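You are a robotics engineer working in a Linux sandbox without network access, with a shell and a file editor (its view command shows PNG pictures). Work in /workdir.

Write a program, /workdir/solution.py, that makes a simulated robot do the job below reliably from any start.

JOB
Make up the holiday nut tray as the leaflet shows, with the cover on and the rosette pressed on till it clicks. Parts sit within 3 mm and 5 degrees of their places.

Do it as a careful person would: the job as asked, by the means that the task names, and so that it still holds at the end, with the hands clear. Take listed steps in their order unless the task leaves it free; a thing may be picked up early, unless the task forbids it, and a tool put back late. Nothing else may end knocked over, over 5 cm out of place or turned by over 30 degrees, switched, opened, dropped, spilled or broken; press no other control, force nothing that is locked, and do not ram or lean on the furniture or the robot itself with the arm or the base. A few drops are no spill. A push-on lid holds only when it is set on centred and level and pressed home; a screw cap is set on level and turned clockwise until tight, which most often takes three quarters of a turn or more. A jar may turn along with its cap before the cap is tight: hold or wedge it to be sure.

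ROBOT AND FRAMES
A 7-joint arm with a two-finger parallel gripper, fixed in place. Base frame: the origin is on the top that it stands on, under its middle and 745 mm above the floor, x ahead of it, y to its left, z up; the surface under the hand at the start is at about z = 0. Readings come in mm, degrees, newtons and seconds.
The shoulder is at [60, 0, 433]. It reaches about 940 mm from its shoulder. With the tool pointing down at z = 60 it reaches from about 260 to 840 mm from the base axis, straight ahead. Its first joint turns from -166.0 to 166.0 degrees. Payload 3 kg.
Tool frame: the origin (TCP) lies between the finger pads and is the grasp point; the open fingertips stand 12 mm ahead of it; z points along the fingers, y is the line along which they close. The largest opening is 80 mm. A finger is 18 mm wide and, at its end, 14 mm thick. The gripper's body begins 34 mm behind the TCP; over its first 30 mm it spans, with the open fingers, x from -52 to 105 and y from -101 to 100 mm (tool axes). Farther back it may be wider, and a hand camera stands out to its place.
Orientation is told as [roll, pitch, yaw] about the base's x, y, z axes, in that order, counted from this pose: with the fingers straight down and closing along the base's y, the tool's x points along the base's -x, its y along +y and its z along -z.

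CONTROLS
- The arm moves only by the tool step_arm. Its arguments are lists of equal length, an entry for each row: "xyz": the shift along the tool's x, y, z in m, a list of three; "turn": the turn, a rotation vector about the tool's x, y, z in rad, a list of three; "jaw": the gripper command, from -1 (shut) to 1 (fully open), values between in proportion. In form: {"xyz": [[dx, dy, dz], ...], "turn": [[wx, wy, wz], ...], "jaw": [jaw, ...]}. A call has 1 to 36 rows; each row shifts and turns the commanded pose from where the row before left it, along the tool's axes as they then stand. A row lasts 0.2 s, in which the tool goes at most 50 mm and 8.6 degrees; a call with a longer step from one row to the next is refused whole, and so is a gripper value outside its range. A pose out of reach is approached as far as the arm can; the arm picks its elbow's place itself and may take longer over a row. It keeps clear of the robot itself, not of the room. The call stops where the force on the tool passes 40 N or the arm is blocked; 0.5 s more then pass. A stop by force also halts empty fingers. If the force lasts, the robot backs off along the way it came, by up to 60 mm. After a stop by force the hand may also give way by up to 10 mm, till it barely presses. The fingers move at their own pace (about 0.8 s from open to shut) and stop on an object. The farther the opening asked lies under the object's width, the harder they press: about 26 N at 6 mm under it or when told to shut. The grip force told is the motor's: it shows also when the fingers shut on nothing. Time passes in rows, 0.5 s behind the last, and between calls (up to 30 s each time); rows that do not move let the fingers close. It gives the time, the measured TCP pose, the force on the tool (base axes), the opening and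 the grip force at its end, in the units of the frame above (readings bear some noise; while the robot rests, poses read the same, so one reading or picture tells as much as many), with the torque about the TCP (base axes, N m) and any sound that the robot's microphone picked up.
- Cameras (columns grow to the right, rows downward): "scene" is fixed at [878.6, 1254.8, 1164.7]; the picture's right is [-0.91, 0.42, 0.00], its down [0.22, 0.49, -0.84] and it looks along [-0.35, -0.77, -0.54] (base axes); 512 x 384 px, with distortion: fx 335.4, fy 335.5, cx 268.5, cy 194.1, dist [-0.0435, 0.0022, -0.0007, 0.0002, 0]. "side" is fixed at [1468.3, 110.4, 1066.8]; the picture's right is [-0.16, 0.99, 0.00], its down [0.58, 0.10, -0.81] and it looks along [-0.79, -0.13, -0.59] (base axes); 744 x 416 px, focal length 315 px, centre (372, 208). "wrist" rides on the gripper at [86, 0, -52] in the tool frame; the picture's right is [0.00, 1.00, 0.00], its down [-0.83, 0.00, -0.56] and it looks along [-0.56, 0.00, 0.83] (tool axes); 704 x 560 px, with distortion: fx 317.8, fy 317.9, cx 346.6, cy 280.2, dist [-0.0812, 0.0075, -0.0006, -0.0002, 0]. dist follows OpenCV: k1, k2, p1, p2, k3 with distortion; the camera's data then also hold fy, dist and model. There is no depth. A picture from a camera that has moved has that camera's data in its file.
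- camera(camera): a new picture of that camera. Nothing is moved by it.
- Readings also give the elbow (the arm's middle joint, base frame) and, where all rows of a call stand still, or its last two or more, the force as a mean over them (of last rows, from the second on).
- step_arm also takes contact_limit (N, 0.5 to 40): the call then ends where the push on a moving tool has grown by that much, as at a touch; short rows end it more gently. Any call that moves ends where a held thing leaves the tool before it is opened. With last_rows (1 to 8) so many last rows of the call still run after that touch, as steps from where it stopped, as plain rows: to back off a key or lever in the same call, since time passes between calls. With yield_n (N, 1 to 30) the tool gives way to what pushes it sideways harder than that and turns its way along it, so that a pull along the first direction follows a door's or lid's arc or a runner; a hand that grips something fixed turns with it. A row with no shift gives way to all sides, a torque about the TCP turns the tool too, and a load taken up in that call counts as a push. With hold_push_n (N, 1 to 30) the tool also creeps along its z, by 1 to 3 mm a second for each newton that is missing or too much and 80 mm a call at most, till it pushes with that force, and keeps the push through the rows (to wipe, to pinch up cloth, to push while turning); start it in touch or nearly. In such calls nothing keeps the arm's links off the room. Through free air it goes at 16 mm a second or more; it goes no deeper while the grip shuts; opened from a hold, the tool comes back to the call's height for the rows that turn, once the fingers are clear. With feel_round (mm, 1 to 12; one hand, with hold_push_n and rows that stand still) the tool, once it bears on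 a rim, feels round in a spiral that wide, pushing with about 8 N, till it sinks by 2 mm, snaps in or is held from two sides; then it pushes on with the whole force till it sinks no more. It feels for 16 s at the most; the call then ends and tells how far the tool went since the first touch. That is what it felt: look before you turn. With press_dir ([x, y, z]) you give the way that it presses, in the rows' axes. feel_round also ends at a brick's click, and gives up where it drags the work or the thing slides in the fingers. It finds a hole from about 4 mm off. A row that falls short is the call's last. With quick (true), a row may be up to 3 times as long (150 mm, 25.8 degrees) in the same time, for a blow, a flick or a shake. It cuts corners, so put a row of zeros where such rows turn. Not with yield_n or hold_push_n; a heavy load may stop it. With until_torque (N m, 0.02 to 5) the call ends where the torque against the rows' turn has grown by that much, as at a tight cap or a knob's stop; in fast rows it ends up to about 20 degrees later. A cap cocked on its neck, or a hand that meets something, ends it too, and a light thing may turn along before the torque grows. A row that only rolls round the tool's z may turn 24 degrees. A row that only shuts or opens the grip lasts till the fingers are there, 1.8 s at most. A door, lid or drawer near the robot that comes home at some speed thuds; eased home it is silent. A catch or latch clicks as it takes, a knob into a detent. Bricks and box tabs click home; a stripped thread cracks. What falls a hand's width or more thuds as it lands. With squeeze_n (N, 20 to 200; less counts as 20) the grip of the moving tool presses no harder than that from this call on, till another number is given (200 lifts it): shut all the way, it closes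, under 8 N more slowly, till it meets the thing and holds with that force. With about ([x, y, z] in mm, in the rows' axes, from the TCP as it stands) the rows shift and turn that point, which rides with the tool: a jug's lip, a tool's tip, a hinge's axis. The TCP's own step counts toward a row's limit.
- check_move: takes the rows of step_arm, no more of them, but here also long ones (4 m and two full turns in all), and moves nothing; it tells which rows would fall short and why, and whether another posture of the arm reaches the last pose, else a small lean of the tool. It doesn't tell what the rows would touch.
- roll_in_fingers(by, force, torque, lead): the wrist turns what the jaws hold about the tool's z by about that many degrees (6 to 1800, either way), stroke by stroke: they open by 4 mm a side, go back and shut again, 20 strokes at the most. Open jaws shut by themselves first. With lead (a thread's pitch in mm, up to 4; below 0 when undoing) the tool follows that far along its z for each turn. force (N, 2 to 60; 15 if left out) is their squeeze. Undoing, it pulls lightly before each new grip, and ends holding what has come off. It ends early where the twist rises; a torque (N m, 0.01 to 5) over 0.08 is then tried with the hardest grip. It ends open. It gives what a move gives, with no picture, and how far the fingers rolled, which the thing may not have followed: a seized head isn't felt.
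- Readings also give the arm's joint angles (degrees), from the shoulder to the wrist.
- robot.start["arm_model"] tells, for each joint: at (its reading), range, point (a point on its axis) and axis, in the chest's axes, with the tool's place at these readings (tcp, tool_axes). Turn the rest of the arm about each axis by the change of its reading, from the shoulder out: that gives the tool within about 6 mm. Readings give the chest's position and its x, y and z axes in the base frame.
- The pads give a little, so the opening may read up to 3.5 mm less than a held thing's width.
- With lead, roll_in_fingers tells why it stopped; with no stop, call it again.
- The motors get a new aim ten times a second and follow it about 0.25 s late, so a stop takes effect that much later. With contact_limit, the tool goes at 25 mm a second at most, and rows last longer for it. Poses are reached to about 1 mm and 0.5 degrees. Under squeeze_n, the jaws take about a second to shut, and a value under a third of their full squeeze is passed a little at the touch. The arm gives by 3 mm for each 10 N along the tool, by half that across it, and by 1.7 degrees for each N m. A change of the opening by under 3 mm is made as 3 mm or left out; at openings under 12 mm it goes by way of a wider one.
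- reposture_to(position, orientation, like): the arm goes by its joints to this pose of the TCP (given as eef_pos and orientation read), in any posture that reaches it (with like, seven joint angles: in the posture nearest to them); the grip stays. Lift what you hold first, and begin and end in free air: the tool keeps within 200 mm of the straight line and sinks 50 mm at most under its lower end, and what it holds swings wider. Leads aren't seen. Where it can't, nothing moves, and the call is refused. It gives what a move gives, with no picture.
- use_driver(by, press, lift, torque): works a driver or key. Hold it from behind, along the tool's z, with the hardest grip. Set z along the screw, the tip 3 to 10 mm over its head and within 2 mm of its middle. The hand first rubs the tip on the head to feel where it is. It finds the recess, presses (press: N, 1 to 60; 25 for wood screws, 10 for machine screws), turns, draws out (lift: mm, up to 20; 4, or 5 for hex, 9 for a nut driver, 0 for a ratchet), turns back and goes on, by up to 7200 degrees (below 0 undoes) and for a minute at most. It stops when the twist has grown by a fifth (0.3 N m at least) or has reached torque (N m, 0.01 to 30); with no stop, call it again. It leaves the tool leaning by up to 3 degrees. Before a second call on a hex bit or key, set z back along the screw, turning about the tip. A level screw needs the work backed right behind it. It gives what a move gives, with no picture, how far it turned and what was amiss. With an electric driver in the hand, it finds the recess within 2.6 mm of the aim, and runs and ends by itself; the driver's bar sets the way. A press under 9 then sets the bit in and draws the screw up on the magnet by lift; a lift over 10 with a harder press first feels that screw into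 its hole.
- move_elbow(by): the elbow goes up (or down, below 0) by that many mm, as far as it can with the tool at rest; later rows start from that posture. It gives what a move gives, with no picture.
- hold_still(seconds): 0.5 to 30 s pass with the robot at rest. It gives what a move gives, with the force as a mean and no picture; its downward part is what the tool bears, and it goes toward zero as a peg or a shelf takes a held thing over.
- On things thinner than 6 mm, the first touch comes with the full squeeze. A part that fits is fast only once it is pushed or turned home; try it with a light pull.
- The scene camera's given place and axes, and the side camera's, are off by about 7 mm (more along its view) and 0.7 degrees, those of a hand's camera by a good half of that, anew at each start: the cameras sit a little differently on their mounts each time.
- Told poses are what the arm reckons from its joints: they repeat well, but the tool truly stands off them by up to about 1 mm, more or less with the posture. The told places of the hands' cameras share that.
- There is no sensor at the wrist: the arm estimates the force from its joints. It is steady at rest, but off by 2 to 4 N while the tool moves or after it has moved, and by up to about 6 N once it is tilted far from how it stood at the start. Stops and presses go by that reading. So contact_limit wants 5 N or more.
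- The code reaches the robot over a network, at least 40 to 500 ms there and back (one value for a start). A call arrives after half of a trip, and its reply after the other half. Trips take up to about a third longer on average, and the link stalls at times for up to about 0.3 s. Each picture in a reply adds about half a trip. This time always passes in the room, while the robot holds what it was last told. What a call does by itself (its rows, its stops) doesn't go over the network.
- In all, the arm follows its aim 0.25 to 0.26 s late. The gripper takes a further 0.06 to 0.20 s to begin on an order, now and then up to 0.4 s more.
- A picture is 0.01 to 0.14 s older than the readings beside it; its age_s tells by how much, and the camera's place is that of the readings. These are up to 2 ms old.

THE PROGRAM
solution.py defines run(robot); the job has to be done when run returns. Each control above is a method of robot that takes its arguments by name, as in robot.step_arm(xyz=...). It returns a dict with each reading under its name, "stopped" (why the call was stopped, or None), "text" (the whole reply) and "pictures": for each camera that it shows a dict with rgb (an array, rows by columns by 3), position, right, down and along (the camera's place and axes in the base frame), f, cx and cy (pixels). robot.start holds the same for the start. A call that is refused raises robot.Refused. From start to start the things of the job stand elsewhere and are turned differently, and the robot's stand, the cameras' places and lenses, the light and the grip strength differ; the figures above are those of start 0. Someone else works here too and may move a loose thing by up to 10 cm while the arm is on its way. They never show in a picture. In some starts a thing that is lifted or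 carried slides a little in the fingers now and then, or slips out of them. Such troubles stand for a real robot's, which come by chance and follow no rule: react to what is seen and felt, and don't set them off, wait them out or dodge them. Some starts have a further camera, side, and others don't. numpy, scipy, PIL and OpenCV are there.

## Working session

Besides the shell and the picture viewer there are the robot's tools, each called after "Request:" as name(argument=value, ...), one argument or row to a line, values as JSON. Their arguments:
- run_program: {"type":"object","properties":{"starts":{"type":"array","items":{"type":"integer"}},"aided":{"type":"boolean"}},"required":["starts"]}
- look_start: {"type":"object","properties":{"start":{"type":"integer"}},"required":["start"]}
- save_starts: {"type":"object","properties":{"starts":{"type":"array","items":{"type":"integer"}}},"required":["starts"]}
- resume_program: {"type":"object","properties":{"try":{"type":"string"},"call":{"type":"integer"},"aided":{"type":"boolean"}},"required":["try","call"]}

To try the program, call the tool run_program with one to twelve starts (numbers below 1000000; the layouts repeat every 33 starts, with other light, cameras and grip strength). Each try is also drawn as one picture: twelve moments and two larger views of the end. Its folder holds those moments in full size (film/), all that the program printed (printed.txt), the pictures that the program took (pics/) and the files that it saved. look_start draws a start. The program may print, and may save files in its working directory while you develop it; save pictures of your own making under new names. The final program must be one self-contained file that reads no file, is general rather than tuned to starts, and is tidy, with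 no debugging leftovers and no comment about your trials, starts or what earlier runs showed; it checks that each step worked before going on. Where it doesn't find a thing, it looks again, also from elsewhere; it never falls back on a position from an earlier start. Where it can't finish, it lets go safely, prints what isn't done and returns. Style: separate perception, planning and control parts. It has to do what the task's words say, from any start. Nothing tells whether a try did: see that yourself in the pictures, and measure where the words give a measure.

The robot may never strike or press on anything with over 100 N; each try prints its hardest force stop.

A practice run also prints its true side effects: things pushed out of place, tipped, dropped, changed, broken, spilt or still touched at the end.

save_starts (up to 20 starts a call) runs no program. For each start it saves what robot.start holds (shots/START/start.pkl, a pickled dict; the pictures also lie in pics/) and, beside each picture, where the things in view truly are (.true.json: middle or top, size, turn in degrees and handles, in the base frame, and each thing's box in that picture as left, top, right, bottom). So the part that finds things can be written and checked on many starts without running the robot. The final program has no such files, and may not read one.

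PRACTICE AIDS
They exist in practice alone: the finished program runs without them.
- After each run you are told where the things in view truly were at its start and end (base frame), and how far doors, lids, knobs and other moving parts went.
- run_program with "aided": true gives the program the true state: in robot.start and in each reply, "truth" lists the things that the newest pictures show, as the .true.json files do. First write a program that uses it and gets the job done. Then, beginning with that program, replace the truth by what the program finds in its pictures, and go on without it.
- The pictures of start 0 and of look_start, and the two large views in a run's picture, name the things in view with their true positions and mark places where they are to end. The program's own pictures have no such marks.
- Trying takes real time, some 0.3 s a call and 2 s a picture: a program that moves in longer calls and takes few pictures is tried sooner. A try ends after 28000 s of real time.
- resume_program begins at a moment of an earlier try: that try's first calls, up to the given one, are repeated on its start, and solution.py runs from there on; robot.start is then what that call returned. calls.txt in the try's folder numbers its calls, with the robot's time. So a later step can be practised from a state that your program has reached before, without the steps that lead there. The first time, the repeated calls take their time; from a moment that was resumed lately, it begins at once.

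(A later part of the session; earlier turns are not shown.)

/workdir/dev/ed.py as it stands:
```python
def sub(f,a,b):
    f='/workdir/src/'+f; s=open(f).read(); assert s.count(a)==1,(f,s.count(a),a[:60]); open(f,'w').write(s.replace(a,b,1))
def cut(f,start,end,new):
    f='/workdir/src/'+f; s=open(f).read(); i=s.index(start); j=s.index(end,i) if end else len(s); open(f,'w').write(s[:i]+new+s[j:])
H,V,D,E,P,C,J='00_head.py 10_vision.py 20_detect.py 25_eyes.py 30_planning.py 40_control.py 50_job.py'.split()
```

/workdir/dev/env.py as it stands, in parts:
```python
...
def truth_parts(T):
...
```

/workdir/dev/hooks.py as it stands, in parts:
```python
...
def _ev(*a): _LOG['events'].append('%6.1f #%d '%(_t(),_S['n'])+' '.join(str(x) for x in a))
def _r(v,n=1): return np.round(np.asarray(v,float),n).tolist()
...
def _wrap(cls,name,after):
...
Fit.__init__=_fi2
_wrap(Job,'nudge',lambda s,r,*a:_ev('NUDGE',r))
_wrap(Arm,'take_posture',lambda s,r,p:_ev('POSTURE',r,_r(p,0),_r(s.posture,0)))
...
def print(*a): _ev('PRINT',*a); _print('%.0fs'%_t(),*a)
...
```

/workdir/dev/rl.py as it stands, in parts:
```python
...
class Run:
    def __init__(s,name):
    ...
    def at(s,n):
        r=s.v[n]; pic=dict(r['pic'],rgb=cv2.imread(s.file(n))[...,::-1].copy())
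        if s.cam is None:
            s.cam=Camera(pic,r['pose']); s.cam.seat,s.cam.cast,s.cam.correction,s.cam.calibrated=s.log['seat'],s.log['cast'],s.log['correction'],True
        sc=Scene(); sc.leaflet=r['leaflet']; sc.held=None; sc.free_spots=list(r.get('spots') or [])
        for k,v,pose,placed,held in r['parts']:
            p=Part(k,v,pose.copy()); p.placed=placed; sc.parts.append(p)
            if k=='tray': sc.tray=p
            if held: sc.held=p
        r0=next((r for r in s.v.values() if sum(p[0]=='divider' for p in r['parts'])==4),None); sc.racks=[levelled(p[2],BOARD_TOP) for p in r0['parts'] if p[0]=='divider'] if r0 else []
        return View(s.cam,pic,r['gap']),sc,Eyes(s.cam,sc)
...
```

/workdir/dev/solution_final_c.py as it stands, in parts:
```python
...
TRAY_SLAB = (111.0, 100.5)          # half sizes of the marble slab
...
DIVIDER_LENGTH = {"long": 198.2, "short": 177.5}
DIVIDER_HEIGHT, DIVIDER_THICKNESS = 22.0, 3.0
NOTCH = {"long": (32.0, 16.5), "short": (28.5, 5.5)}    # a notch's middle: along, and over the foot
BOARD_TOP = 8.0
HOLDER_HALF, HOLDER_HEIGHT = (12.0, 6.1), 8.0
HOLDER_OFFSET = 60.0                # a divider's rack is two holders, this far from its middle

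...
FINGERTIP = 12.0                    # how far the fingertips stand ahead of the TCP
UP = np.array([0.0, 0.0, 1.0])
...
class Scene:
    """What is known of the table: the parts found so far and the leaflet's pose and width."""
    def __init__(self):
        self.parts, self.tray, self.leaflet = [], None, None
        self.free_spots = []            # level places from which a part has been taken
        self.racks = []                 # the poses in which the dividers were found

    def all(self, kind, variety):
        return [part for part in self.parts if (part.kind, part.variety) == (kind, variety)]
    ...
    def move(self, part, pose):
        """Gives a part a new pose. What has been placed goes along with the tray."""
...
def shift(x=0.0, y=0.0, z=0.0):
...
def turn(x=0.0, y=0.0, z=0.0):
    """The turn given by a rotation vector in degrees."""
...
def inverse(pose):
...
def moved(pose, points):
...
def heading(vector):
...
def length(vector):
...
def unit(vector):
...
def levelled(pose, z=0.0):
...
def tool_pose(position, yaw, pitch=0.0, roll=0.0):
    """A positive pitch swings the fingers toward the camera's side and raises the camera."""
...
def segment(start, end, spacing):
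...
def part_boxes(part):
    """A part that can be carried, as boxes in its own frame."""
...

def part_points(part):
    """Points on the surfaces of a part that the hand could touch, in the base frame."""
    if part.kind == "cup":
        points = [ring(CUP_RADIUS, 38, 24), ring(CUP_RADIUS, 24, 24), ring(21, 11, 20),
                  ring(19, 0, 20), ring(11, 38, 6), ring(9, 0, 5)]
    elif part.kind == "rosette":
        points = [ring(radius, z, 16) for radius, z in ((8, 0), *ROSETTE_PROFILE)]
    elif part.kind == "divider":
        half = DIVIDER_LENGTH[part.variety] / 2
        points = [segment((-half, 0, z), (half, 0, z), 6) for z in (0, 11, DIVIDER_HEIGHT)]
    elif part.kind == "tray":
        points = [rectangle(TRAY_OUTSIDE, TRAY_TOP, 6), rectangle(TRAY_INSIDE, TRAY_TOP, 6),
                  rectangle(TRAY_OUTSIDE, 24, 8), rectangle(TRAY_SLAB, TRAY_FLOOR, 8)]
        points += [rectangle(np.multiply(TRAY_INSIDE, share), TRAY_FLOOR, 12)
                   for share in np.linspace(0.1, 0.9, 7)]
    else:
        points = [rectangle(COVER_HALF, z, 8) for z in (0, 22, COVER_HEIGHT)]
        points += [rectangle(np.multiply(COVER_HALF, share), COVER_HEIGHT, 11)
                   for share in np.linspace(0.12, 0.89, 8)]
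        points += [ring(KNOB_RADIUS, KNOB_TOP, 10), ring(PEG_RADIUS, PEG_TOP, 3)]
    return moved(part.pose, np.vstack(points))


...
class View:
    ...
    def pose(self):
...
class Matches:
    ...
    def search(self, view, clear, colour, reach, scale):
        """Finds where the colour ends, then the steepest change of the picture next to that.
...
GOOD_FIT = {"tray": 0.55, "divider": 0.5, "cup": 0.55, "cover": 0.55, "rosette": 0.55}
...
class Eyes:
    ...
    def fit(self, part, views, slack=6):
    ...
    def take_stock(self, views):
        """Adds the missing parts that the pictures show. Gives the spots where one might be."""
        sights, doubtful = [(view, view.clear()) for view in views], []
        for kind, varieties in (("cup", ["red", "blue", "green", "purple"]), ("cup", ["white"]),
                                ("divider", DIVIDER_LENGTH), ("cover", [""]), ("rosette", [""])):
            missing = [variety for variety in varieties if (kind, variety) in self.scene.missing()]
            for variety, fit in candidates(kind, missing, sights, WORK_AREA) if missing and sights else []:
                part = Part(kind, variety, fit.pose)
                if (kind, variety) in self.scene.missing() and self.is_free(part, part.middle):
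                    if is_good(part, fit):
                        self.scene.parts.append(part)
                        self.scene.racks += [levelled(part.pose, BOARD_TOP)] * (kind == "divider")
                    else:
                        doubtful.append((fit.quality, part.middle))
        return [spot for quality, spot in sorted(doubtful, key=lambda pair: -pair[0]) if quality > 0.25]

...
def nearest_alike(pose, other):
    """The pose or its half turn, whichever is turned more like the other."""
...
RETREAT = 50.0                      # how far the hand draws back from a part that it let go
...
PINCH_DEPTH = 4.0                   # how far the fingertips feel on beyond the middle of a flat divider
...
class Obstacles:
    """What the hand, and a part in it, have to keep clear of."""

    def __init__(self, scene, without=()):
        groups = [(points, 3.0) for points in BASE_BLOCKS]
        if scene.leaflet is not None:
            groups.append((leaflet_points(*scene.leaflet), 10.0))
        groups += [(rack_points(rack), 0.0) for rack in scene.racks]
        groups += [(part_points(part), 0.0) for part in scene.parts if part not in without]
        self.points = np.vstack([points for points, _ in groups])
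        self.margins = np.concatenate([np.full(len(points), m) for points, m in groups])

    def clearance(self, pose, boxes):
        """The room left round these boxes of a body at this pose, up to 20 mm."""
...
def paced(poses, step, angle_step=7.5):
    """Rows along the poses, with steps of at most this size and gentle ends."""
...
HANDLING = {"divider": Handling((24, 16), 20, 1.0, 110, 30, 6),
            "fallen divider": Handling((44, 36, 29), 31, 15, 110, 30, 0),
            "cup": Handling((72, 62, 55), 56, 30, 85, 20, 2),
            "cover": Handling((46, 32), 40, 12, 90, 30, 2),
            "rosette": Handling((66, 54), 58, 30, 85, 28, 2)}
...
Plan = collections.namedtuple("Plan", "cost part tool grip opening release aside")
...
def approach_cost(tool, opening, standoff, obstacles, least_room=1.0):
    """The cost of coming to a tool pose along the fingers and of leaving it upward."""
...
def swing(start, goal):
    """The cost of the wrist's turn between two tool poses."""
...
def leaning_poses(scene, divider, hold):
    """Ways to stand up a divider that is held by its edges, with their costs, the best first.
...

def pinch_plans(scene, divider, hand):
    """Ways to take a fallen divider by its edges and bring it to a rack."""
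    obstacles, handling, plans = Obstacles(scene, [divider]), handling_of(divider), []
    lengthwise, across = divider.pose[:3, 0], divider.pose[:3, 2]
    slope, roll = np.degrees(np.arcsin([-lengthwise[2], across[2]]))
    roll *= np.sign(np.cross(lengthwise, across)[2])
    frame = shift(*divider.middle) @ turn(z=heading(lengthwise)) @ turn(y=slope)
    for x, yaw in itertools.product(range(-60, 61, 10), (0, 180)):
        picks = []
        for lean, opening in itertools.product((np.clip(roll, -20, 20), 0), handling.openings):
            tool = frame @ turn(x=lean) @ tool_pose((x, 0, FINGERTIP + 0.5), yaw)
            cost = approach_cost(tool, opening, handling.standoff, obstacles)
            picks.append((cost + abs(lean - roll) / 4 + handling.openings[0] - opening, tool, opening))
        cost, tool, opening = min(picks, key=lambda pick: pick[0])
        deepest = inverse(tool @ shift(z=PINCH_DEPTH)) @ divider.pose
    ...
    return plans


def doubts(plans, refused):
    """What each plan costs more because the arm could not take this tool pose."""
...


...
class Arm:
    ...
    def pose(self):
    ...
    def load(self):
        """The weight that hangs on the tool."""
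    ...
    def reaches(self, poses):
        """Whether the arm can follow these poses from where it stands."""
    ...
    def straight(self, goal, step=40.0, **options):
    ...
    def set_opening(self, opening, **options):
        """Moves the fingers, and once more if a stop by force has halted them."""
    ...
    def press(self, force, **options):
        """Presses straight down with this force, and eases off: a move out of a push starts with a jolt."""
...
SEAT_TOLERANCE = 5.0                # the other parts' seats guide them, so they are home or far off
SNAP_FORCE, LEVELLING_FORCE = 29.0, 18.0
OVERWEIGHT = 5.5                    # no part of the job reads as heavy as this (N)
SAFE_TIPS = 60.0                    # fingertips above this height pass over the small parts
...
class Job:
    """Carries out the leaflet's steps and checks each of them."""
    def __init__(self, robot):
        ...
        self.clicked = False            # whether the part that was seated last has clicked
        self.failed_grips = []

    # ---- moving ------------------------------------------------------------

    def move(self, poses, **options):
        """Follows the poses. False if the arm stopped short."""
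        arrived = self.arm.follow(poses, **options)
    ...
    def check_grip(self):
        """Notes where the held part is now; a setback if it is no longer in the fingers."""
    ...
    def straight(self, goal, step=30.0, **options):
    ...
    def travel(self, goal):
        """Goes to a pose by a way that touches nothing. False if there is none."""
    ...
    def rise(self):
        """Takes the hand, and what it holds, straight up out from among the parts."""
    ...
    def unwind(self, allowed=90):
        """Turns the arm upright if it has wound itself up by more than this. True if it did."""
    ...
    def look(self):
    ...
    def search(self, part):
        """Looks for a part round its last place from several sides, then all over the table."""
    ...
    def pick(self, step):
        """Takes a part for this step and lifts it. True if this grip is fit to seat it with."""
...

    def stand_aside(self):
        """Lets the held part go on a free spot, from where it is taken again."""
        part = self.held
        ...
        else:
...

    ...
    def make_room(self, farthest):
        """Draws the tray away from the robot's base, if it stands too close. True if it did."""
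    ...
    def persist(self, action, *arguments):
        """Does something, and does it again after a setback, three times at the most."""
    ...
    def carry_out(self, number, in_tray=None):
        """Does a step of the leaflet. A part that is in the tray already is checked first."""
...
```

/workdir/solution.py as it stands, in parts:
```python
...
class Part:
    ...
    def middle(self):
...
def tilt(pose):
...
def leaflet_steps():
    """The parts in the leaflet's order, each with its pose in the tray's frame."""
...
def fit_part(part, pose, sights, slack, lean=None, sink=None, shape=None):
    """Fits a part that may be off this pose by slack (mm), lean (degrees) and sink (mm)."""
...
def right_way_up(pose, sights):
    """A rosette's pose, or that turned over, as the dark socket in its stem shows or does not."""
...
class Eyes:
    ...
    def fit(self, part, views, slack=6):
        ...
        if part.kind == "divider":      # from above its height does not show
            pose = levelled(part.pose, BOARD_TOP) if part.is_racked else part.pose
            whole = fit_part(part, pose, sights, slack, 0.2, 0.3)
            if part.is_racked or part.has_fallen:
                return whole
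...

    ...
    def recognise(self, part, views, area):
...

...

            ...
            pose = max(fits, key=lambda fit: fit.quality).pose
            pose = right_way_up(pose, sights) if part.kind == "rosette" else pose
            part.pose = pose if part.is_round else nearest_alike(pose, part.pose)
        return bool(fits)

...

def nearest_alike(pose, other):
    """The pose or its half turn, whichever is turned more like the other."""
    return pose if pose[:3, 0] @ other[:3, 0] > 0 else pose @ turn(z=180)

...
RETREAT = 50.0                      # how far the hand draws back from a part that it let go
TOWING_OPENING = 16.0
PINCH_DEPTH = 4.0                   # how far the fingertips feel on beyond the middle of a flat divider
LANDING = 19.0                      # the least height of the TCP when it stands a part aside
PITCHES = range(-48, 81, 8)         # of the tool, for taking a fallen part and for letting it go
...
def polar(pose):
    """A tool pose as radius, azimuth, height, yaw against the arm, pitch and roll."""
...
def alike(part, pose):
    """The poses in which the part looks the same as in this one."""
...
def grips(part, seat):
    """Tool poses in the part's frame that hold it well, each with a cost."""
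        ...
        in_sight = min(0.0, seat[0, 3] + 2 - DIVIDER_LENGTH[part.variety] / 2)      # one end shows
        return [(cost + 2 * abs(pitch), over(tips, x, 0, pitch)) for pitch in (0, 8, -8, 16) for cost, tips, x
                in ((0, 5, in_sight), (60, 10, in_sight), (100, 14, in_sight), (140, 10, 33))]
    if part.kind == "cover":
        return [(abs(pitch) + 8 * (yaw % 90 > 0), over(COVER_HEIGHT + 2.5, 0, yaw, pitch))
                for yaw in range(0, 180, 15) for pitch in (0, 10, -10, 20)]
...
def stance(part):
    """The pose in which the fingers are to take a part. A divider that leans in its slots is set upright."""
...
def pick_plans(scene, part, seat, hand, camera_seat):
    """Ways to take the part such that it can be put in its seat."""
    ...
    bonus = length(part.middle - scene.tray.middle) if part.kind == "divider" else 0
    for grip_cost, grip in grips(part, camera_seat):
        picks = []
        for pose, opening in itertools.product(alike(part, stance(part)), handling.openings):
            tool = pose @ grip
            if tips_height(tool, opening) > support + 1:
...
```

```bash
cd /workdir/dev && cat > e1.py <<'EOF'
from ed import *
sub(H,'''BOARD_TOP = 8.0
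''','''BOARD_TOP = 8.0
BOARD_HALF, BOARD_MARGIN = 135.0, 17.0      # from a board's middle along its racks, and beside a rack
''')
sub(H,'''        self.racks = []                 # the poses in which the dividers were found
''','''        self.racks = []                 # the poses in which the dividers were found
        self.midline = None             # a point in line with both boards' middles: a long divider's rack
''')
sub(H,'''def part_points(part):
''','''def board_points(rack, midline):
    """Points inside the board, in a band under this rack."""
    band = [segment((-BOARD_HALF, y, -BOARD_TOP / 2), (BOARD_HALF, y, -BOARD_TOP / 2), 6)
            for y in np.linspace(-BOARD_MARGIN, BOARD_MARGIN, 6)]
    return moved(rack @ shift(moved(inverse(rack), midline)[0]), np.vstack(band))


def part_points(part):
''')
sub(E,'''                        self.scene.racks += [levelled(part.pose, BOARD_TOP)] * (kind == "divider")
''','''                        self.scene.racks += [levelled(part.pose, BOARD_TOP)] * (kind == "divider")
                        if variety == "long":
                            self.scene.midline = part.middle
''')
sub(P,'''    def __init__(self, scene, without=()):
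''','''    def __init__(self, scene, without=(), boards=False):
''')
sub(P,'''        groups += [(part_points(part), 0.0) for part in scene.parts if part not in without]
''','''        if boards and scene.midline is not None:
            groups += [(board_points(rack, scene.midline), 0.0) for rack in scene.racks]
        groups += [(part_points(part), 0.0) for part in scene.parts if part not in without]
''')
cut(P,'def pinch_plans(','def doubts(','''def pinches(pose, obstacles):
    """Ways for the fingers to get to the edges of a divider that lies at this pose.

    Each is a cost, the tool's pose and the opening.
    """
    handling, lengthwise, across = HANDLING["fallen divider"], pose[:3, 0], pose[:3, 2]
    slope, roll = np.degrees(np.arcsin([-lengthwise[2], across[2]]))
    roll *= np.sign(np.cross(lengthwise, across)[2])
    frame = shift(*moved(pose, DIVIDER_HEIGHT / 2 * UP)) @ turn(z=heading(lengthwise)) @ turn(y=slope)
    for x, yaw in itertools.product(range(-60, 61, 10), (0, 180)):
        picks = []
        for lean, opening in itertools.product((np.clip(roll, -20, 20), 0), handling.openings):
            tool = frame @ turn(x=lean) @ tool_pose((x, 0, FINGERTIP + 0.5), yaw)
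            cost = approach_cost(tool, opening, handling.standoff, obstacles)
            picks.append((cost + (abs(lean - roll) + abs(x)) / 4 + handling.openings[0] - opening,
                          tool, opening))
        best = min(picks, key=lambda pick: pick[0])
        if best[0] < np.inf:
            yield best


def pinch_plans(scene, divider, hand):
    """Ways to take a fallen divider by its edges and bring it to a rack."""
    plans = []
    for cost, tool, opening in pinches(divider.pose, Obstacles(scene, [divider], boards=True)):
        deepest = inverse(tool @ shift(z=PINCH_DEPTH)) @ divider.pose
        for onward, release, _, _ in leaning_poses(scene, divider, deepest)[:1]:
            cost += onward + swing(hand, tool) + swing(tool, release)
            plans.append(Plan(cost, divider, tool, inverse(divider.pose) @ tool, opening, release, True))
    return plans


def drags(scene, divider, obstacles):
    """The shifts along a fallen divider, or along the racks beside it, after which it can be pinched.

    The best come first.
    """
    lengthwise, boxes, found = levelled(divider.pose)[:3, 0], part_boxes(divider), []
    along = next((rack[:3, 0] for rack in scene.racks if abs(rack[:3, 0] @ lengthwise) > 0.99), lengthwise)
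    least_room = min(0.0, obstacles.clearance(divider.pose, boxes)) - 2
    for side in (1, -1):
        for distance in range(20, 241, 20):
            after = shift(*(side * distance * along)) @ divider.pose
            if obstacles.clearance(after, boxes) < least_room:
                break
            cost = min((cost for cost, _, _ in pinches(after, obstacles)), default=np.inf)
            found += [(cost + distance / 8, side * distance * along)] * int(cost < np.inf)
    return [pull for _, pull in sorted(found, key=lambda pair: pair[0])]


def dragging_plans(scene, divider):
    """Ways to drag a fallen divider under the shut fingertips, the best first.

    Each is the tool pose at which they touch it, and the shift from there. Where the
    hand cannot go all the way with it, it goes a part of the way.
    """
    obstacles, half = Obstacles(scene, [divider], boards=True), DIVIDER_LENGTH[divider.variety] / 2
    frame, slant = levelled(divider.pose), abs(divider.pose[2, 2])
    for pull, share in itertools.product(drags(scene, divider, obstacles)[:2], (1, 0.5)):
        options = []
        for x, y, yaw in itertools.product(np.linspace(18 - half, half - 18, 9), (0, 3, -3, 6, -6),
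                                           range(0, 360, 90)):
            spot = moved(divider.pose, (x, 0, DIVIDER_HEIGHT / 2 + y))
            spot += (FINGERTIP + DIVIDER_THICKNESS / 2 + 9 * slant) * UP
            touch = tool_pose(spot, heading(frame[:3, 0]) + yaw)
            costs = [approach_cost(shift(*(part * share * pull)) @ touch, 0, RETREAT, obstacles)
                     for part in np.linspace(0, 1, 5)]
            lead = (spot - divider.middle) @ unit(pull)
            options.append((max(costs) + 2 * abs(y) - lead / 5, x, touch))
        tried = set()
        for cost, x, touch in sorted(options, key=lambda option: option[0]):
            if cost < np.inf and x not in tried and len(tried) < 3:
                tried.add(x)
                yield touch, share * pull


''')
sub(J,'''SNAP_FORCE, LEVELLING_FORCE = 29.0, 18.0
''','''SNAP_FORCE, LEVELLING_FORCE, DRAGGING_FORCE = 29.0, 18.0, 7.0
''')
sub(J,'''            self.failed_grips = []
            if length((parts[0].middle - self.scene.tray.middle)[:2]) > TRAY_SLAB[0]:
                self.taken = None       # its twin may go first, which leaves more room
            if not self.unwind(30) and not self.make_room(60):
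                self.search(parts[0])
''','''            part, is_last_resort, self.failed_grips = parts[0], self.taken is None, []
            if length((part.middle - self.scene.tray.middle)[:2]) > TRAY_SLAB[0]:
                self.taken = None       # its twin may go first, which leaves more room
            if is_last_resort and self.drag_out(part) or not (self.unwind(30) or self.make_room(60)):
                self.search(part)
''')
sub(J,'''    def stand_aside(self):
''','''    def drag_out(self, part):
        """Drags a fallen divider to where the fingers have room beside it. True if it was touched."""
        if part.kind != "divider" or not part.has_fallen:
            return False
        self.unwind(30)
        self.arm.opening, touched = 0, False
        for touch, pull in itertools.islice(dragging_plans(self.scene, part), 6):
            if not (self.travel(touch @ shift(z=-90)) and self.arm.reaches([touch, shift(*pull) @ touch])):
                continue
            if not self.eyes.fit(part, [self.look()]).quality > 0.7 * GOOD_FIT[part.kind] and not touched:
                print(f"The {part} does not show clearly.")
            touched = True
            if self.straight(touch @ shift(z=-10), 3, contact_limit=7):
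                self.straight(touch @ shift(z=6), 1.2, contact_limit=6)
            if abs((self.arm.pose - touch)[2, 3]) < 4:
                start = self.arm.aim
                self.move(paced([start, shift(*pull) @ start], 8), hold_push_n=DRAGGING_FORCE)
                part.pose = shift(*(self.arm.pose - start)[:2, 3]) @ part.pose
                self.arm.press(1)
                self.rise()
                break
            self.rise()
        return touched

    def stand_aside(self):
''')
EOF
python3 e1.py && cd .. && ./mk && cat > dev/t_drag.py <<'EOF'
from rl import *
import json
for s in range(33):
    T={}
    for f in glob.glob(f'/workdir/shots/{s}/pics/000_*.true.json'):
        for t in json.load(open(f))['things']: T[(t['name'],tuple(t['centre']))]=t
    sc=Scene(); sc.parts=truth_parts(T.values()); sc.tray=sc.all('tray','')[0]
    sc.racks=[levelled(p.pose,8) for p in sc.parts if p.kind=='divider']; sc.midline=sc.all('divider','long')[0].middle
    L=min(sc.all('divider','long'),key=lambda p:length(p.middle-sc.tray.middle)); S=min(sc.all('divider','short'),key=lambda p:length(p.middle-sc.tray.middle))
    ax=L.pose[:3,0]*np.sign((S.middle-L.middle)@L.pose[:3,0])   # toward leaflet
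    c=(L.middle+S.middle)/2; c=c-((c-L.middle)@ax)*ax+160*ax
    sc.leaflet=(shift(c[0],c[1],0)@turn(z=heading(ax)-90)@turn(x=60),420)
    out=[]
    for d in (L,S):
        rack=levelled(d.pose,0); rack=rack if (sc.tray.middle-rack[:3,3])@rack[:3,1]>0 else rack@turn(z=180)
        tp=moved(inverse(rack),part_points(sc.tray)); gap=tp[:,1].min()-17
        old=d.pose
        if gap>23: d.pose=rack@shift(0,17+min(gap/2,14),1.5)@turn(x=90)@shift(z=-11)
        else: d.pose=rack@shift(0,17+gap-11.5,7)@turn(x=90-28)@shift(z=-11)
        t0=time.time(); n=len(pinch_plans(sc,d,tool_pose((450,0,300),0)))
        pl=next(dragging_plans(sc,d),None)
        out.append('%s gap %2.0f pinch %2d drag %-28s %.0fs'%(d.variety,gap,n,pl and '%.0f at %s'%(length(pl[1]),np.round(moved(inverse(d.pose),pl[0][:3,3]))),time.time()-t0))
        d.pose=old
    print(s,' | '.join(out),flush=True)
EOF
cd dev && python3 t_drag.py
```

```text
2704 lines
0 long gap 28 pinch  0 drag 160 at [81. 14. 11.]         11s | short gap 22 pinch  0 drag 180 at [71. 16. 25.]         10s
1 long gap 37 pinch  0 drag 160 at [81. 14.  8.]         11s | short gap 21 pinch  0 drag 200 at [-71.  16.  25.]      9s
2 long gap 21 pinch  0 drag 40 at [-81.  16.  19.]       10s | short gap 17 pinch  0 drag 20 at [ 0. 16. 19.]          6s
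3 long gap 28 pinch  0 drag 200 at [81. 14. 11.]         9s | short gap 24 pinch  0 drag None                         17s
4 long gap 29 pinch  0 drag 200 at [81. 14. 11.]         7s | short gap 29 pinch  0 drag None                         13s
5 long gap 13 pinch  0 drag 200 at [81. 16. 19.]         7s | short gap 45 pinch  0 drag 180 at [-18.  14.   5.]      7s
6 long gap 33 pinch  0 drag 160 at [81. 14.  8.]         7s | short gap 18 pinch  0 drag 180 at [-18.  16.  19.]      7s
7 long gap 43 pinch  0 drag None                         6s | short gap 29 pinch  0 drag None                         3s
8 long gap 18 pinch  0 drag 160 at [81. 16. 22.]         7s | short gap 49 pinch  0 drag 200 at [ 0. 14.  5.]         10s
9 long gap 35 pinch  0 drag 160 at [81. 14.  8.]         13s | short gap 16 pinch  0 drag 200 at [18. 16. 19.]         12s
10 long gap 16 pinch  0 drag 160 at [81. 16. 22.]         9s | short gap 42 pinch  0 drag 180 at [-35.  14.   8.]      8s
11 long gap 37 pinch  0 drag 160 at [81. 14.  8.]         8s | short gap 21 pinch  0 drag 180 at [-18.  16.  22.]      10s
12 long gap 17 pinch  0 drag 160 at [81. 16. 22.]         10s | short gap 41 pinch  0 drag 180 at [-35.  14.   8.]      11s
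13 long gap 29 pinch  0 drag 160 at [81. 14. 11.]         11s | short gap 29 pinch  0 drag None                         19s
14 long gap 37 pinch  0 drag None                         8s | short gap 17 pinch  0 drag None                         5s
15 long gap 32 pinch  0 drag 160 at [81. 14.  8.]         10s | short gap 19 pinch  0 drag 20 at [71. 16. 16.]          9s
16 long gap 18 pinch  0 drag 160 at [81. 16. 19.]         10s | short gap 36 pinch  0 drag None                         17s
17 long gap 19 pinch  0 drag 160 at [81. 16. 22.]         10s | short gap 21 pinch  0 drag 20 at [71. 16. 19.]          7s
18 long gap 18 pinch  0 drag 160 at [81. 16. 22.]         11s | short gap 33 pinch  0 drag None                         19s
19 long gap 16 pinch  0 drag 40 at [20. 16. 25.]          11s | short gap 38 pinch  0 drag None                         5s
20 long gap 16 pinch  0 drag 160 at [81. 16. 19.]         10s | short gap 19 pinch  0 drag 200 at [ 0. 16. 19.]         11s
21 long gap 22 pinch  0 drag 160 at [81. 16. 25.]         11s | short gap 32 pinch  0 drag None                         18s
22 long gap 19 pinch  0 drag 20 at [-41.  16.  19.]       10s | short gap 19 pinch  0 drag 20 at [71. 16. 16.]          10s
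23 long gap 29 pinch  0 drag 200 at [81. 14. 11.]         11s | short gap 29 pinch  0 drag None                         17s
24 long gap 29 pinch  0 drag 160 at [81. 14.  8.]         12s | short gap 22 pinch  0 drag 160 at [-35.  16.  22.]      10s
25 long gap 26 pinch  0 drag None                         9s | short gap 18 pinch  0 drag None                         7s
26 long gap 25 pinch  0 drag 160 at [81. 14. 11.]         11s | short gap 26 pinch  0 drag None                         19s
Still running in the background as job /tmp/bash_jobs.1000/9bcc3b02496a (pid 1054).
```

```bash
cd /workdir/dev && kill -- -$(cat /tmp/bash_jobs.1000/9bcc3b02496a/pid) 2>/dev/null; cat > e1.py <<'EOF'
from ed import *
cut(J,'    def drag_out(','    def stand_aside(','''    def drag_out(self, part):
        """Drags a fallen divider to where the fingers have room beside it. True if it was touched."""
        if part.kind != "divider" or not part.has_fallen:
            return False
        self.unwind(30)
        self.arm.opening, touched = 0, False
        for touch, pull in itertools.islice(dragging_plans(self.scene, part), 6):
            if self.travel(touch @ shift(z=-RETREAT)) and self.arm.reaches([touch, shift(*pull) @ touch]):
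                if self.straight(touch @ shift(z=-10), 3, contact_limit=7):
                    self.straight(touch @ shift(z=6), 1.2, contact_limit=6)
                start, touched = self.arm.aim, True
                is_on_it = abs((start - touch)[2, 3]) < 4
                if is_on_it:
                    self.move(paced([start, shift(*pull) @ start], 8), hold_push_n=DRAGGING_FORCE)
                    part.pose = shift(*(self.arm.pose - start)[:2, 3]) @ part.pose
                self.rise()
                if is_on_it:
                    break
        return touched

''')
EOF
python3 e1.py; sed -i 's/sc.racks=\[levelled(p\[2\],BOARD_TOP) for p in r0/sc.midline=next((p[2][:3,3] for p in r0["parts"] if p[1]=="long"),None) if r0 else None; sc.racks=[levelled(p[2],BOARD_TOP) for p in r0/' rl.py
cat >> hooks.py <<'EOF'
EOF
python3 - <<'EOF'
s=open('/workdir/dev/hooks.py').read()
s=s.replace("_wrap(Job,'nudge'","_wrap(Job,'drag_out',lambda s,r,p:_ev('DRAG',r,_r(p.middle)))\n_wrap(Job,'nudge'",1)
open('/workdir/dev/hooks.py','w').write(s)
EOF
cat > drop3.txt <<'EOF'
_seen=set(); _hv=Job.hover
def _hover(s,step):
    p=s.held
    if p.kind=='divider' and p.variety not in _seen and sum(o.placed for o in s.scene.all('divider',p.variety))==1:
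        _seen.add(p.variety); tray=s.scene.tray
        rack=min((r for r in s.scene.racks if length((r-p.home)[:2,3])<50),key=lambda r:length(r[:3,3]-tray.middle))
        rack=rack if (tray.middle-rack[:3,3])@rack[:3,1]>0 else rack@turn(z=180)
        gap=moved(inverse(rack),part_points(tray))[:,1].min()-17
        goal=nearest_alike(rack@shift(0,17+gap/2-1,40),p.pose)
        s.travel(goal@inverse(s.hold)); _ev('INJECT gap',_r(gap)); s.arm.set_opening(12); s.arm.set_opening(0); s.check_grip()
    return _hv(s,step)
Job.hover=_hover
def _all(s):
    s.persist(s.get_bearings); s.persist(s.make_room,40)
    for i in range(4): s.carry_out(i)
Job.do_all=_all
ATTEMPTS=9
EOF
cd .. && ./mk && cat >> solution.py <<'EOF'
def _all(s):
    s.persist(s.get_bearings); s.persist(s.make_room,40)
    for i in range(2): s.carry_out(i)
Job.do_all=_all
EOF
```

```text
2701 lines
```

Request:
run_program(
  starts=[1050],
  aided=true,
)

```text
start 1050: the program ran to its end; ended at 190 s after 92 calls; force stops 0; side effects: none; picture: runs/048_start1050/film.png
truly, at the start (base frame, mm): marble tray middle [435.0, 55.0, 18.0], turned -136.0 degrees; long divider middle [605.0, 159.0, 19.0], turned -45.0 degrees; short divider middle [381.0, -115.0, 19.0], turned -45.0 degrees; long divider middle [578.0, 132.0, 19.0], turned -45.0 degrees; short divider middle [354.0, -142.0, 19.0], turned -45.0 degrees; hazelnut cup middle [711.0, 265.0, 27.0], turned -135.0 degrees; chickpea cup middle [651.0, 328.0, 27.0], turned 30.0 degrees; pistachio cup middle [715.0, 148.0, 27.0], turned -135.0 degrees; raisin cup middle [595.0, 268.0, 27.0], turned -135.0 degrees; turkish delight cup middle [851.0, 277.0, 27.0], turned -151.0 degrees; raisin cup middle [760.0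, 200.0, 27.0], turned -9.0 degrees; pistachio cup middle [781.0, 308.0, 27.0], turned 145.0 degrees; chickpea cup middle [644.0, 204.0, 27.0], turned 31.0 degrees; hazelnut cup middle [485.0, 431.0, 19.0], turned 81.0 degrees; tray cover middle [223.0, -223.0, 42.0], turned -135.0 degrees; rosette middle [268.0, -29.0, 19.0], turned -135.0 degrees
truly, at the end (base frame, mm): marble tray middle [435.0, 55.0, 18.0], turned -136.0 degrees; long divider middle [416.0, 76.0, 25.0], turned -136.0 degrees; short divider middle [381.0, -115.0, 19.0], turned -45.0 degrees; long divider middle [456.0, 34.0, 25.0], turned 44.0 degrees; short divider middle [354.0, -142.0, 19.0], turned -45.0 degrees; hazelnut cup middle [711.0, 265.0, 27.0], turned -135.0 degrees; chickpea cup middle [651.0, 328.0, 27.0], turned 30.0 degrees; pistachio cup middle [715.0, 148.0, 27.0], turned -135.0 degrees; raisin cup middle [595.0, 268.0, 27.0], turned -135.0 degrees; turkish delight cup middle [851.0, 277.0, 27.0], turned -151.0 degrees; raisin cup middle [760.0, 200.0, 27.0], turned -9.0 degrees; pistachio cup middle [781.0, 308.0, 27.0], turned 145.0 degrees; chickpea cup middle [644.0, 205.0, 27.0], turned 31.0 degrees; hazelnut cup middle [485.0, 431.0, 19.0], turned 81.0 degrees; tray cover middle [223.0, -223.0, 42.0], turned -135.0 degrees; rosette middle [268.0, -29.0, 19.0], turned -135.0 degrees
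189s Not done: short divider, short divider, red cup, blue cup, green cup, white cup, purple cup, white cup, green cup, blue cup, red cup, cover, rosette.
JUDGE BAD worst 471.6 short divider 207.2, short divider 151.1, red cup 281.0, blue cup 255.4, green cup 337.5, white cup 203.5, purple cup 471.6, white cup 329.8, green cup 273.7, blue cup 271.5, red cup 403.2, cover 349.7, rosette 198.2
calls 91 pics 20 cpu 23
```

```bash
cd /workdir && ./mk && cat dev/drop3.txt >> solution.py && python3 -c "import solution"
```

```text
2701 lines
```

Request:
run_program(
  starts=[27,10,39],
  aided=true,
)

```text
start 27: the program ran to its end; ended at 313 s after 180 calls; force stops 0; side effects: none; picture: runs/049_start27/film.png
truly, at the start (base frame, mm): marble tray middle [435.0, 55.0, 18.0], turned -136.0 degrees; long divider middle [605.0, 159.0, 19.0], turned -45.0 degrees; short divider middle [381.0, -115.0, 19.0], turned -45.0 degrees; long divider middle [578.0, 132.0, 19.0], turned -45.0 degrees; short divider middle [354.0, -142.0, 19.0], turned -45.0 degrees; hazelnut cup middle [711.0, 265.0, 27.0], turned -135.0 degrees; chickpea cup middle [651.0, 328.0, 27.0], turned 30.0 degrees; pistachio cup middle [715.0, 148.0, 27.0], turned -135.0 degrees; raisin cup middle [595.0, 268.0, 27.0], turned -135.0 degrees; turkish delight cup middle [851.0, 277.0, 27.0], turned -151.0 degrees; raisin cup middle [760.0, 200.0, 27.0], turned -9.0 degrees; pistachio cup middle [781.0, 308.0, 27.0], turned 145.0 degrees; chickpea cup middle [644.0, 204.0, 27.0], turned 31.0 degrees; hazelnut cup middle [485.0, 431.0, 19.0], turned 81.0 degrees; tray cover middle [223.0, -223.0, 42.0], turned -135.0 degrees; rosette middle [268.0, -29.0, 19.0], turned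 -135.0 degrees
truly, at the end (base frame, mm): marble tray middle [435.0, 55.0, 18.0], turned -136.0 degrees; long divider middle [455.0, 35.0, 25.0], turned -136.0 degrees; short divider middle [381.0, -115.0, 19.0], turned -45.0 degrees; long divider middle [558.0, 109.0, 11.0], turned -45.0 degrees; short divider middle [354.0, -142.0, 19.0], turned -45.0 degrees; hazelnut cup middle [711.0, 265.0, 27.0], turned -135.0 degrees; chickpea cup middle [651.0, 327.0, 27.0], turned 30.0 degrees; pistachio cup middle [715.0, 148.0, 27.0], turned -135.0 degrees; raisin cup middle [595.0, 268.0, 27.0], turned -135.0 degrees; turkish delight cup middle [851.0, 277.0, 27.0], turned -151.0 degrees; raisin cup middle [760.0, 200.0, 27.0], turned -9.0 degrees; pistachio cup middle [781.0, 308.0, 27.0], turned 145.0 degrees; chickpea cup middle [644.0, 204.0, 27.0], turned 31.0 degrees; hazelnut cup middle [485.0, 431.0, 19.0], turned 81.0 degrees; tray cover middle [223.0, -223.0, 42.0], turned -135.0 degrees; rosette middle [268.0, -29.0, 19.0], turned -135.0 degrees
143s Setback: the long divider slipped out of the fingers.
180s Setback: no way was found to take the long divider.
198s Setback: no way was found to take the long divider.
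216s Setback: no way was found to take the long divider.
234s Setback: no way was found to take the long divider.
253s Setback: no way was found to take the long divider.
271s Setback: no way was found to take the long divider.
289s Setback: no way was found to take the long divider.
307s Setback: no way was found to take the long divider.
310s Stopping: the long divider could not be put in its place.
313s Not done: long divider, short divider, short divider, red cup, blue cup, green cup, white cup, purple cup, white cup, green cup, blue cup, red cup, cover, rosette.
JUDGE BAD worst 471.6 long divider 56.8, short divider 207.2, short divider 151.1, red cup 281.0, blue cup 254.6, green cup 337.5, white cup 203.5, purple cup 471.6, white cup 329.8, green cup 273.7, blue cup 271.1, red cup 403.2, cover 349.7, rosette 198.2
calls 179 pics 46 cpu 50

start 10: the program ran to its end; ended at 344 s after 176 calls; force stops 0; side effects: none; picture: runs/049_start10/film.png
truly, at the start (base frame, mm): marble tray middle [496.0, 10.0, 18.0], turned -135.0 degrees; long divider middle [605.0, 159.0, 19.0], turned -45.0 degrees; short divider middle [381.0, -115.0, 19.0], turned -45.0 degrees; long divider middle [578.0, 132.0, 19.0], turned -45.0 degrees; short divider middle [354.0, -142.0, 19.0], turned -45.0 degrees; hazelnut cup middle [711.0, 265.0, 27.0], turned -135.0 degrees; chickpea cup middle [708.0, 381.0, 27.0], turned -135.0 degrees; pistachio cup middle [706.0, 132.0, 27.0], turned 15.0 degrees; raisin cup middle [638.0, 207.0, 27.0], turned 15.0 degrees; turkish delight cup middle [829.0, 284.0, 27.0], turned -179.0 degrees; raisin cup middle [757.0, 202.0, 27.0], turned 58.0 degrees; pistachio cup middle [768.0, 321.0, 27.0], turned -135.0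 degrees; chickpea cup middle [668.0, 316.0, 27.0], turned -142.0 degrees; hazelnut cup middle [560.0, 396.0, 19.0], turned -54.0 degrees; tray cover middle [223.0, -223.0, 42.0], turned -135.0 degrees; rosette middle [269.0, -18.0, 19.0], turned 146.0 degrees
truly, at the end (base frame, mm): marble tray middle [496.0, 10.0, 18.0], turned -135.0 degrees; long divider middle [562.0, 115.0, 11.0], turned -45.0 degrees; short divider middle [381.0, -115.0, 19.0], turned -45.0 degrees; long divider middle [516.0, -10.0, 25.0], turned 45.0 degrees; short divider middle [354.0, -142.0, 19.0], turned -45.0 degrees; hazelnut cup middle [711.0, 265.0, 27.0], turned -135.0 degrees; chickpea cup middle [708.0, 381.0, 27.0], turned -135.0 degrees; pistachio cup middle [706.0, 132.0, 27.0], turned 15.0 degrees; raisin cup middle [639.0, 207.0, 27.0], turned 15.0 degrees; turkish delight cup middle [829.0, 284.0, 27.0], turned -179.0 degrees; raisin cup middle [757.0, 202.0, 27.0], turned 58.0 degrees; pistachio cup middle [768.0, 321.0, 27.0], turned -135.0 degrees; chickpea cup middle [668.0, 316.0, 27.0], turned -142.0 degrees; hazelnut cup middle [560.0, 396.0, 19.0], turned -54.0 degrees; tray cover middle [223.0, -223.0, 42.0], turned -135.0 degrees; rosette middle [269.0, -18.0, 19.0], turned 146.0 degrees
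152s Setback: the long divider slipped out of the fingers.
186s Setback: no way was found to take the long divider.
207s Setback: no way was found to take the long divider.
228s Setback: no way was found to take the long divider.
248s Setback: no way was found to take the long divider.
269s Setback: no way was found to take the long divider.
289s Setback: no way was found to take the long divider.
316s Setback: no way was found to take the long divider.
337s Setback: no way was found to take the long divider.
340s Stopping: the long divider could not be put in its place.
343s Not done: long divider, short divider, short divider, red cup, blue cup, green cup, white cup, purple cup, white cup, green cup, blue cup, red cup, cover, rosette.
JUDGE BAD worst 431.3 long divider 56.8, short divider 201.9, short divider 138.0, red cup 281.6, blue cup 370.5, green cup 298.9, white cup 180.6, purple cup 431.3, white cup 306.9, green cup 208.3, blue cup 340.2, red cup 397.4, cover 359.0, rosette 238.1
calls 175 pics 45 cpu 47

start 39: the program ran to its end; ended at 275 s after 173 calls; force stops 0; side effects: none; picture: runs/049_start39/film.png
truly, at the start (base frame, mm): marble tray middle [468.0, 10.0, 18.0], turned -133.0 degrees; long divider middle [605.0, 158.0, 19.0], turned -45.0 degrees; short divider middle [381.0, -115.0, 19.0], turned -45.0 degrees; long divider middle [578.0, 132.0, 19.0], turned -45.0 degrees; short divider middle [354.0, -142.0, 19.0], turned -45.0 degrees; hazelnut cup middle [711.0, 264.0, 27.0], turned -135.0 degrees; chickpea cup middle [578.0, 451.0, 19.0], turned -67.0 degrees; pistachio cup middle [745.0, 112.0, 27.0], turned -101.0 degrees; raisin cup middle [595.0, 268.0, 27.0], turned -135.0 degrees; turkish delight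 cup middle [734.0, 397.0, 27.0], turned -21.0 degrees; raisin cup middle [771.0, 204.0, 27.0], turned -135.0 degrees; pistachio cup middle [778.0, 314.0, 27.0], turned -144.0 degrees; chickpea cup middle [676.0, 197.0, 27.0], turned 23.0 degrees; hazelnut cup middle [634.0, 354.0, 27.0], turned -131.0 degrees; tray cover middle [223.0, -223.0, 42.0], turned -135.0 degrees; rosette middle [268.0, -29.0, 19.0], turned -135.0 degrees
truly, at the end (base frame, mm): marble tray middle [468.0, 10.0, 18.0], turned -133.0 degrees; long divider middle [489.0, -9.0, 25.0], turned 47.0 degrees; short divider middle [381.0, -115.0, 19.0], turned -45.0 degrees; long divider middle [556.0, 109.0, 11.0], turned -45.0 degrees; short divider middle [354.0, -142.0, 19.0], turned -45.0 degrees; hazelnut cup middle [711.0, 264.0, 27.0], turned -135.0 degrees; chickpea cup middle [578.0, 451.0, 19.0], turned -67.0 degrees; pistachio cup middle [745.0, 112.0, 27.0], turned -101.0 degrees; raisin cup middle [595.0, 268.0, 27.0], turned -135.0 degrees; turkish delight cup middle [734.0, 397.0, 27.0], turned -21.0 degrees; raisin cup middle [771.0, 204.0, 27.0], turned -135.0 degrees; pistachio cup middle [778.0, 314.0, 27.0], turned -144.0 degrees; chickpea cup middle [676.0, 197.0, 27.0], turned 23.0 degrees; hazelnut cup middle [634.0, 354.0, 27.0], turned -131.0 degrees; tray cover middle [223.0, -223.0, 42.0], turned -135.0 degrees; rosette middle [268.0, -29.0, 19.0], turned -135.0 degrees
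124s Setback: the long divider slipped out of the fingers.
152s Setback: no way was found to take the long divider.
169s Setback: no way was found to take the long divider.
186s Setback: no way was found to take the long divider.
202s Setback: no way was found to take the long divider.
219s Setback: no way was found to take the long divider.
236s Setback: no way was found to take the long divider.
253s Setback: no way was found to take the long divider.
270s Setback: no way was found to take the long divider.
273s Stopping: the long divider could not be put in its place.
275s Not done: long divider, short divider, short divider, red cup, blue cup, green cup, white cup, purple cup, white cup, green cup, blue cup, red cup, cover, rosette.
JUDGE BAD worst 469.6 long divider 56.8, short divider 184.1, short divider 120.9, red cup 292.3, blue cup 280.6, green cup 336.3, white cup 227.1, purple cup 469.6, white cup 349.4, green cup 275.6, blue cup 290.4, red cup 420.1, cover 338.2, rosette 214.2
calls 172 pics 45 cpu 45
```

```bash
cd /workdir/dev && cat > e1.py <<'EOF'
from ed import *
cut(P,'def drags(','def doubts(','''def drags(scene, divider, obstacles):
    """Shifts along a divider, or along the racks beside it, that bring it out into the open, the best first.

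    It may fall over on the way, so there has to be room to pinch it by its edges.
    """
    frame, boxes, found = levelled(divider.pose), part_boxes(divider), []
    along = next((rack[:3, 0] for rack in scene.racks if abs(rack[:3, 0] @ frame[:3, 0]) > 0.99), frame[:3, 0])
    frame[:3, 3] = *divider.middle[:2], max(0, part_points(divider)[:, 2].min()) + DIVIDER_THICKNESS / 2
    flat = frame @ turn(x=90) @ shift(z=-DIVIDER_HEIGHT / 2)
    least_room = min(0.0, obstacles.clearance(divider.pose, boxes)) - 2
    for side in (1, -1):
        for pull in np.outer(range(20, 241, 20), side * along):
            if obstacles.clearance(shift(*pull) @ divider.pose, boxes) < least_room:
                break
            cost = min((cost for cost, _, _ in pinches(shift(*pull) @ flat, obstacles)), default=np.inf)
            found += [(cost + length(pull) / 8, pull)] * int(cost < np.inf)
    return [pull for _, pull in sorted(found, key=lambda pair: pair[0])]


def dragging_plans(scene, divider):
    """Ways to drag a divider under the shut fingertips, the best first.

    Each is the tool pose at which they touch it, and the shift from there. Where the
    hand cannot go all the way with it, it goes half of the way.
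    """
    obstacles, reach = Obstacles(scene, [divider], boards=True), DIVIDER_LENGTH[divider.variety] / 2 - 18
    lengthwise, across = divider.pose[:3, 0], levelled(divider.pose)[:3, 1]
    over_top = FINGERTIP + DIVIDER_THICKNESS / 2 + DIVIDER_HEIGHT / 2 * abs(divider.pose[2, 2])

    def costed(x, y, yaw, pull):
        spot = divider.middle + x * lengthwise + y * across + over_top * UP
        touch = tool_pose(spot, heading(lengthwise) + yaw)
        cost = max(approach_cost(shift(*(share * pull)) @ touch, 0, RETREAT, obstacles)
                   for share in np.linspace(0, 1, 5))
        return cost + 3 * abs(y) - x * lengthwise @ unit(pull) / 5, touch

    for whole, share in itertools.product(drags(scene, divider, obstacles)[:2], (1, 0.5)):
        options = [min((costed(x, y, yaw, share * whole) for y in (0, 3, -3, 7, -7)
                        for yaw in range(0, 360, 90)), key=lambda option: option[0])
                   for x in np.linspace(-reach, reach, 7)]
        for cost, touch in sorted(options, key=lambda option: option[0])[:3]:
            if cost < np.inf:
                yield touch, share * whole


''')
sub(J,'''        """Drags a fallen divider to where the fingers have room beside it. True if it was touched."""
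        if part.kind != "divider" or not part.has_fallen:
''','''        """Drags a stray divider to where the fingers have room beside it. True if it was touched."""
        if part.kind != "divider" or part.is_racked:
''')
sub(P,'''for pitch in (0, 8, -8, 16) for cost, tips, x
                in ((0, 5, in_sight), (60, 10, in_sight), (100, 14, in_sight), (140, 10, 33))]
''','''for pitch in (0, 8, -8, 16) for cost, tips, x
                in ((0, 5, in_sight), (60, 10, in_sight), (100, 14, in_sight), (140, 10, 33),
                    (180, 17, in_sight))]
''')
sub(P,'''    for grip_cost, grip in grips(part, camera_seat):
        picks = []
        for pose, opening in itertools.product(alike(part, stance(part)), handling.openings):
''','''    openings = handling.openings + (NARROW_OPENING,) * (part.kind == "divider" and not part.is_racked)
    for grip_cost, grip in grips(part, camera_seat):
        picks = []
        for pose, opening in itertools.product(alike(part, stance(part)), openings):
''')
sub(P,'''TOWING_OPENING = 16.0
''','''TOWING_OPENING = 16.0
NARROW_OPENING = 9.0                # for a divider that has come to stand close to something
''')
EOF
python3 e1.py; cd ..; ./mk; python3 - <<'EOF'
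s=open('/workdir/dev/drop3.txt').read()
s=s.replace("goal=nearest_alike(rack@shift(0,17+gap/2-1,40),p.pose)","mode=(int(tray.middle[0]/7)+(p.variety=='short'))%2; goal=nearest_alike(rack@shift(0,17+gap/2+1,40)@shift(z=11)@turn(x=[0,24][mode])@shift(z=-11),p.pose)").replace("_r(gap))","_r(gap),mode)")
open('/workdir/dev/drop3.txt','w').write(s)
EOF
cat dev/drop3.txt >> solution.py; python3 -c "
import solution
for x in (435,496,468,471,460): print(int(x/7)%2)"; cd dev; cat > t_drag2.py <<'EOF'
from rl import *
for nm in ('049_start27','049_start10','049_start39'):
    R=Run(nm); n=list(R.v)[-2]; v,sc,e=R.at(n)
    d=[p for p in sc.all('divider','long') if not p.placed][0]; print(nm,d.middle,tilt(d.pose),d.is_racked)
    t0=time.time(); seat=sc.tray.pose@leaflet_steps()[1].seat
    pl=pick_plans(sc,d,seat,v.tool,R.cam.mount); print(len(pl),[(round(p.cost),p.opening,p.grip[2,3].round()) for p in sorted(pl,key=lambda p:p.cost)[:3]],time.time()-t0)
    for touch,pull in itertools.islice(dragging_plans(sc,d),4): print(moved(inverse(d.pose),touch[:3,3]),polar(touch),pull,time.time()-t0)
EOF
python3 t_drag2.py
```

```text
2705 lines
0
0
0
1
1
049_start27 [558.42 108.08  12.7 ] 0.08858272294318575 False
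8 [(91, 9.0, np.float64(29.0)), (96, 9.0, np.float64(29.0)), (107, 9.0, np.float64(30.0))] 0.39294958114624023
[81.07 -0.03 35.5 ] [471.74  20.6   37.12  23.89   0.     0.  ] [-112.84  113.43    0.  ] 10.917848348617554
[54.04 -0.03 35.5 ] [483.32  17.66  37.14  26.82   0.     0.  ] [-112.84  113.43    0.  ] 10.918657064437866
[27.01 -0.03 35.5 ] [496.11  14.88  37.17  29.61   0.     0.  ] [-112.84  113.43    0.  ] 10.91916275024414
[81.07 -0.03 35.5 ] [471.74  20.6   37.12  23.89   0.     0.  ] [-56.42  56.72   0.  ] 12.760637998580933
049_start10 [561.71 115.35  12.58] 0.4039075026448497 False
0 [] 0.3833334445953369
[81.08 -0.17 35.5 ] [476.58  21.23  37.01  23.9    0.     0.  ] [-113.16  113.11    0.  ] 10.528716087341309
[54.04 -0.17 35.5 ] [488.16  18.33  37.03  26.8    0.     0.  ] [-113.16  113.11    0.  ] 10.529467582702637
[27.01 -0.17 35.5 ] [500.93  15.57  37.06  29.56   0.     0.  ] [-113.16  113.11    0.  ] 10.530080080032349
[81.08 -0.17 35.5 ] [476.58  21.23  37.01  23.9    0.     0.  ] [-56.58  56.56   0.  ] 12.53086519241333
049_start39 [554.98 109.35  11.73] 0.2874161775770739 False
45 [(-75, 9.0, np.float64(17.0)), (-69, 9.0, np.float64(17.0)), (-58, 9.0, np.float64(18.0))] 0.5071964263916016
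[80.99 -0.06 35.5 ] [468.89  20.88  35.87 113.67   0.     0.  ] [-113.31  112.96    0.  ] 9.494566917419434
[53.96 -0.06 35.5 ] [480.38  17.93  35.99 116.62   0.     0.  ] [-113.31  112.96    0.  ] 9.495068311691284
[26.92 -0.06 35.5 ] [493.08  15.12  36.11 119.43   0.     0.  ] [-113.31  112.96    0.  ] 9.495431184768677
[80.99 -0.06 35.5 ] [468.89  20.88  35.87 113.67   0.     0.  ] [-56.66  56.48   0.  ] 11.08022141456604
```

```bash
cd /workdir/dev && cat > e1.py <<'EOF'
from ed import *
sub(E,'''            pose = levelled(part.pose, BOARD_TOP) if part.is_racked else part.pose
            whole = fit_part(part, pose, sights, slack, 0.2, 0.3)
''','''            whole = fit_part(part, grounded(part.pose), sights, slack, 0.2, 0.3)
''')
sub(E,'''            pose = right_way_up(pose, sights) if part.kind == "rosette" else pose
''','''            pose = right_way_up(pose, sights) if part.kind == "rosette" else pose
            pose = grounded(pose) if part.kind == "divider" else pose
''')
sub(E,'''def nearest_alike(pose, other):
''','''def grounded(pose):
    """A divider's pose, set upright on a board or on the table if it is close to that."""
    floors = [z for z in (BOARD_TOP, 0) if tilt(pose) < 6 and abs(pose[2, 3] - z) < 3.5]
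    return levelled(pose, floors[0]) if floors else pose


def nearest_alike(pose, other):
''')
sub(P,"(180, 17, in_sight)","(180, 17.5, in_sight)")
EOF
python3 e1.py; cd ..; ./mk; sed -i "s|mode=(int(tray.middle\[0\]/7)+(p.variety=='short'))%2|mode=((tray.middle[1]>50)+(p.variety=='short'))%2|" dev/drop3.txt; cat dev/drop3.txt >> solution.py; python3 -c "import solution"
```

```text
2711 lines
```

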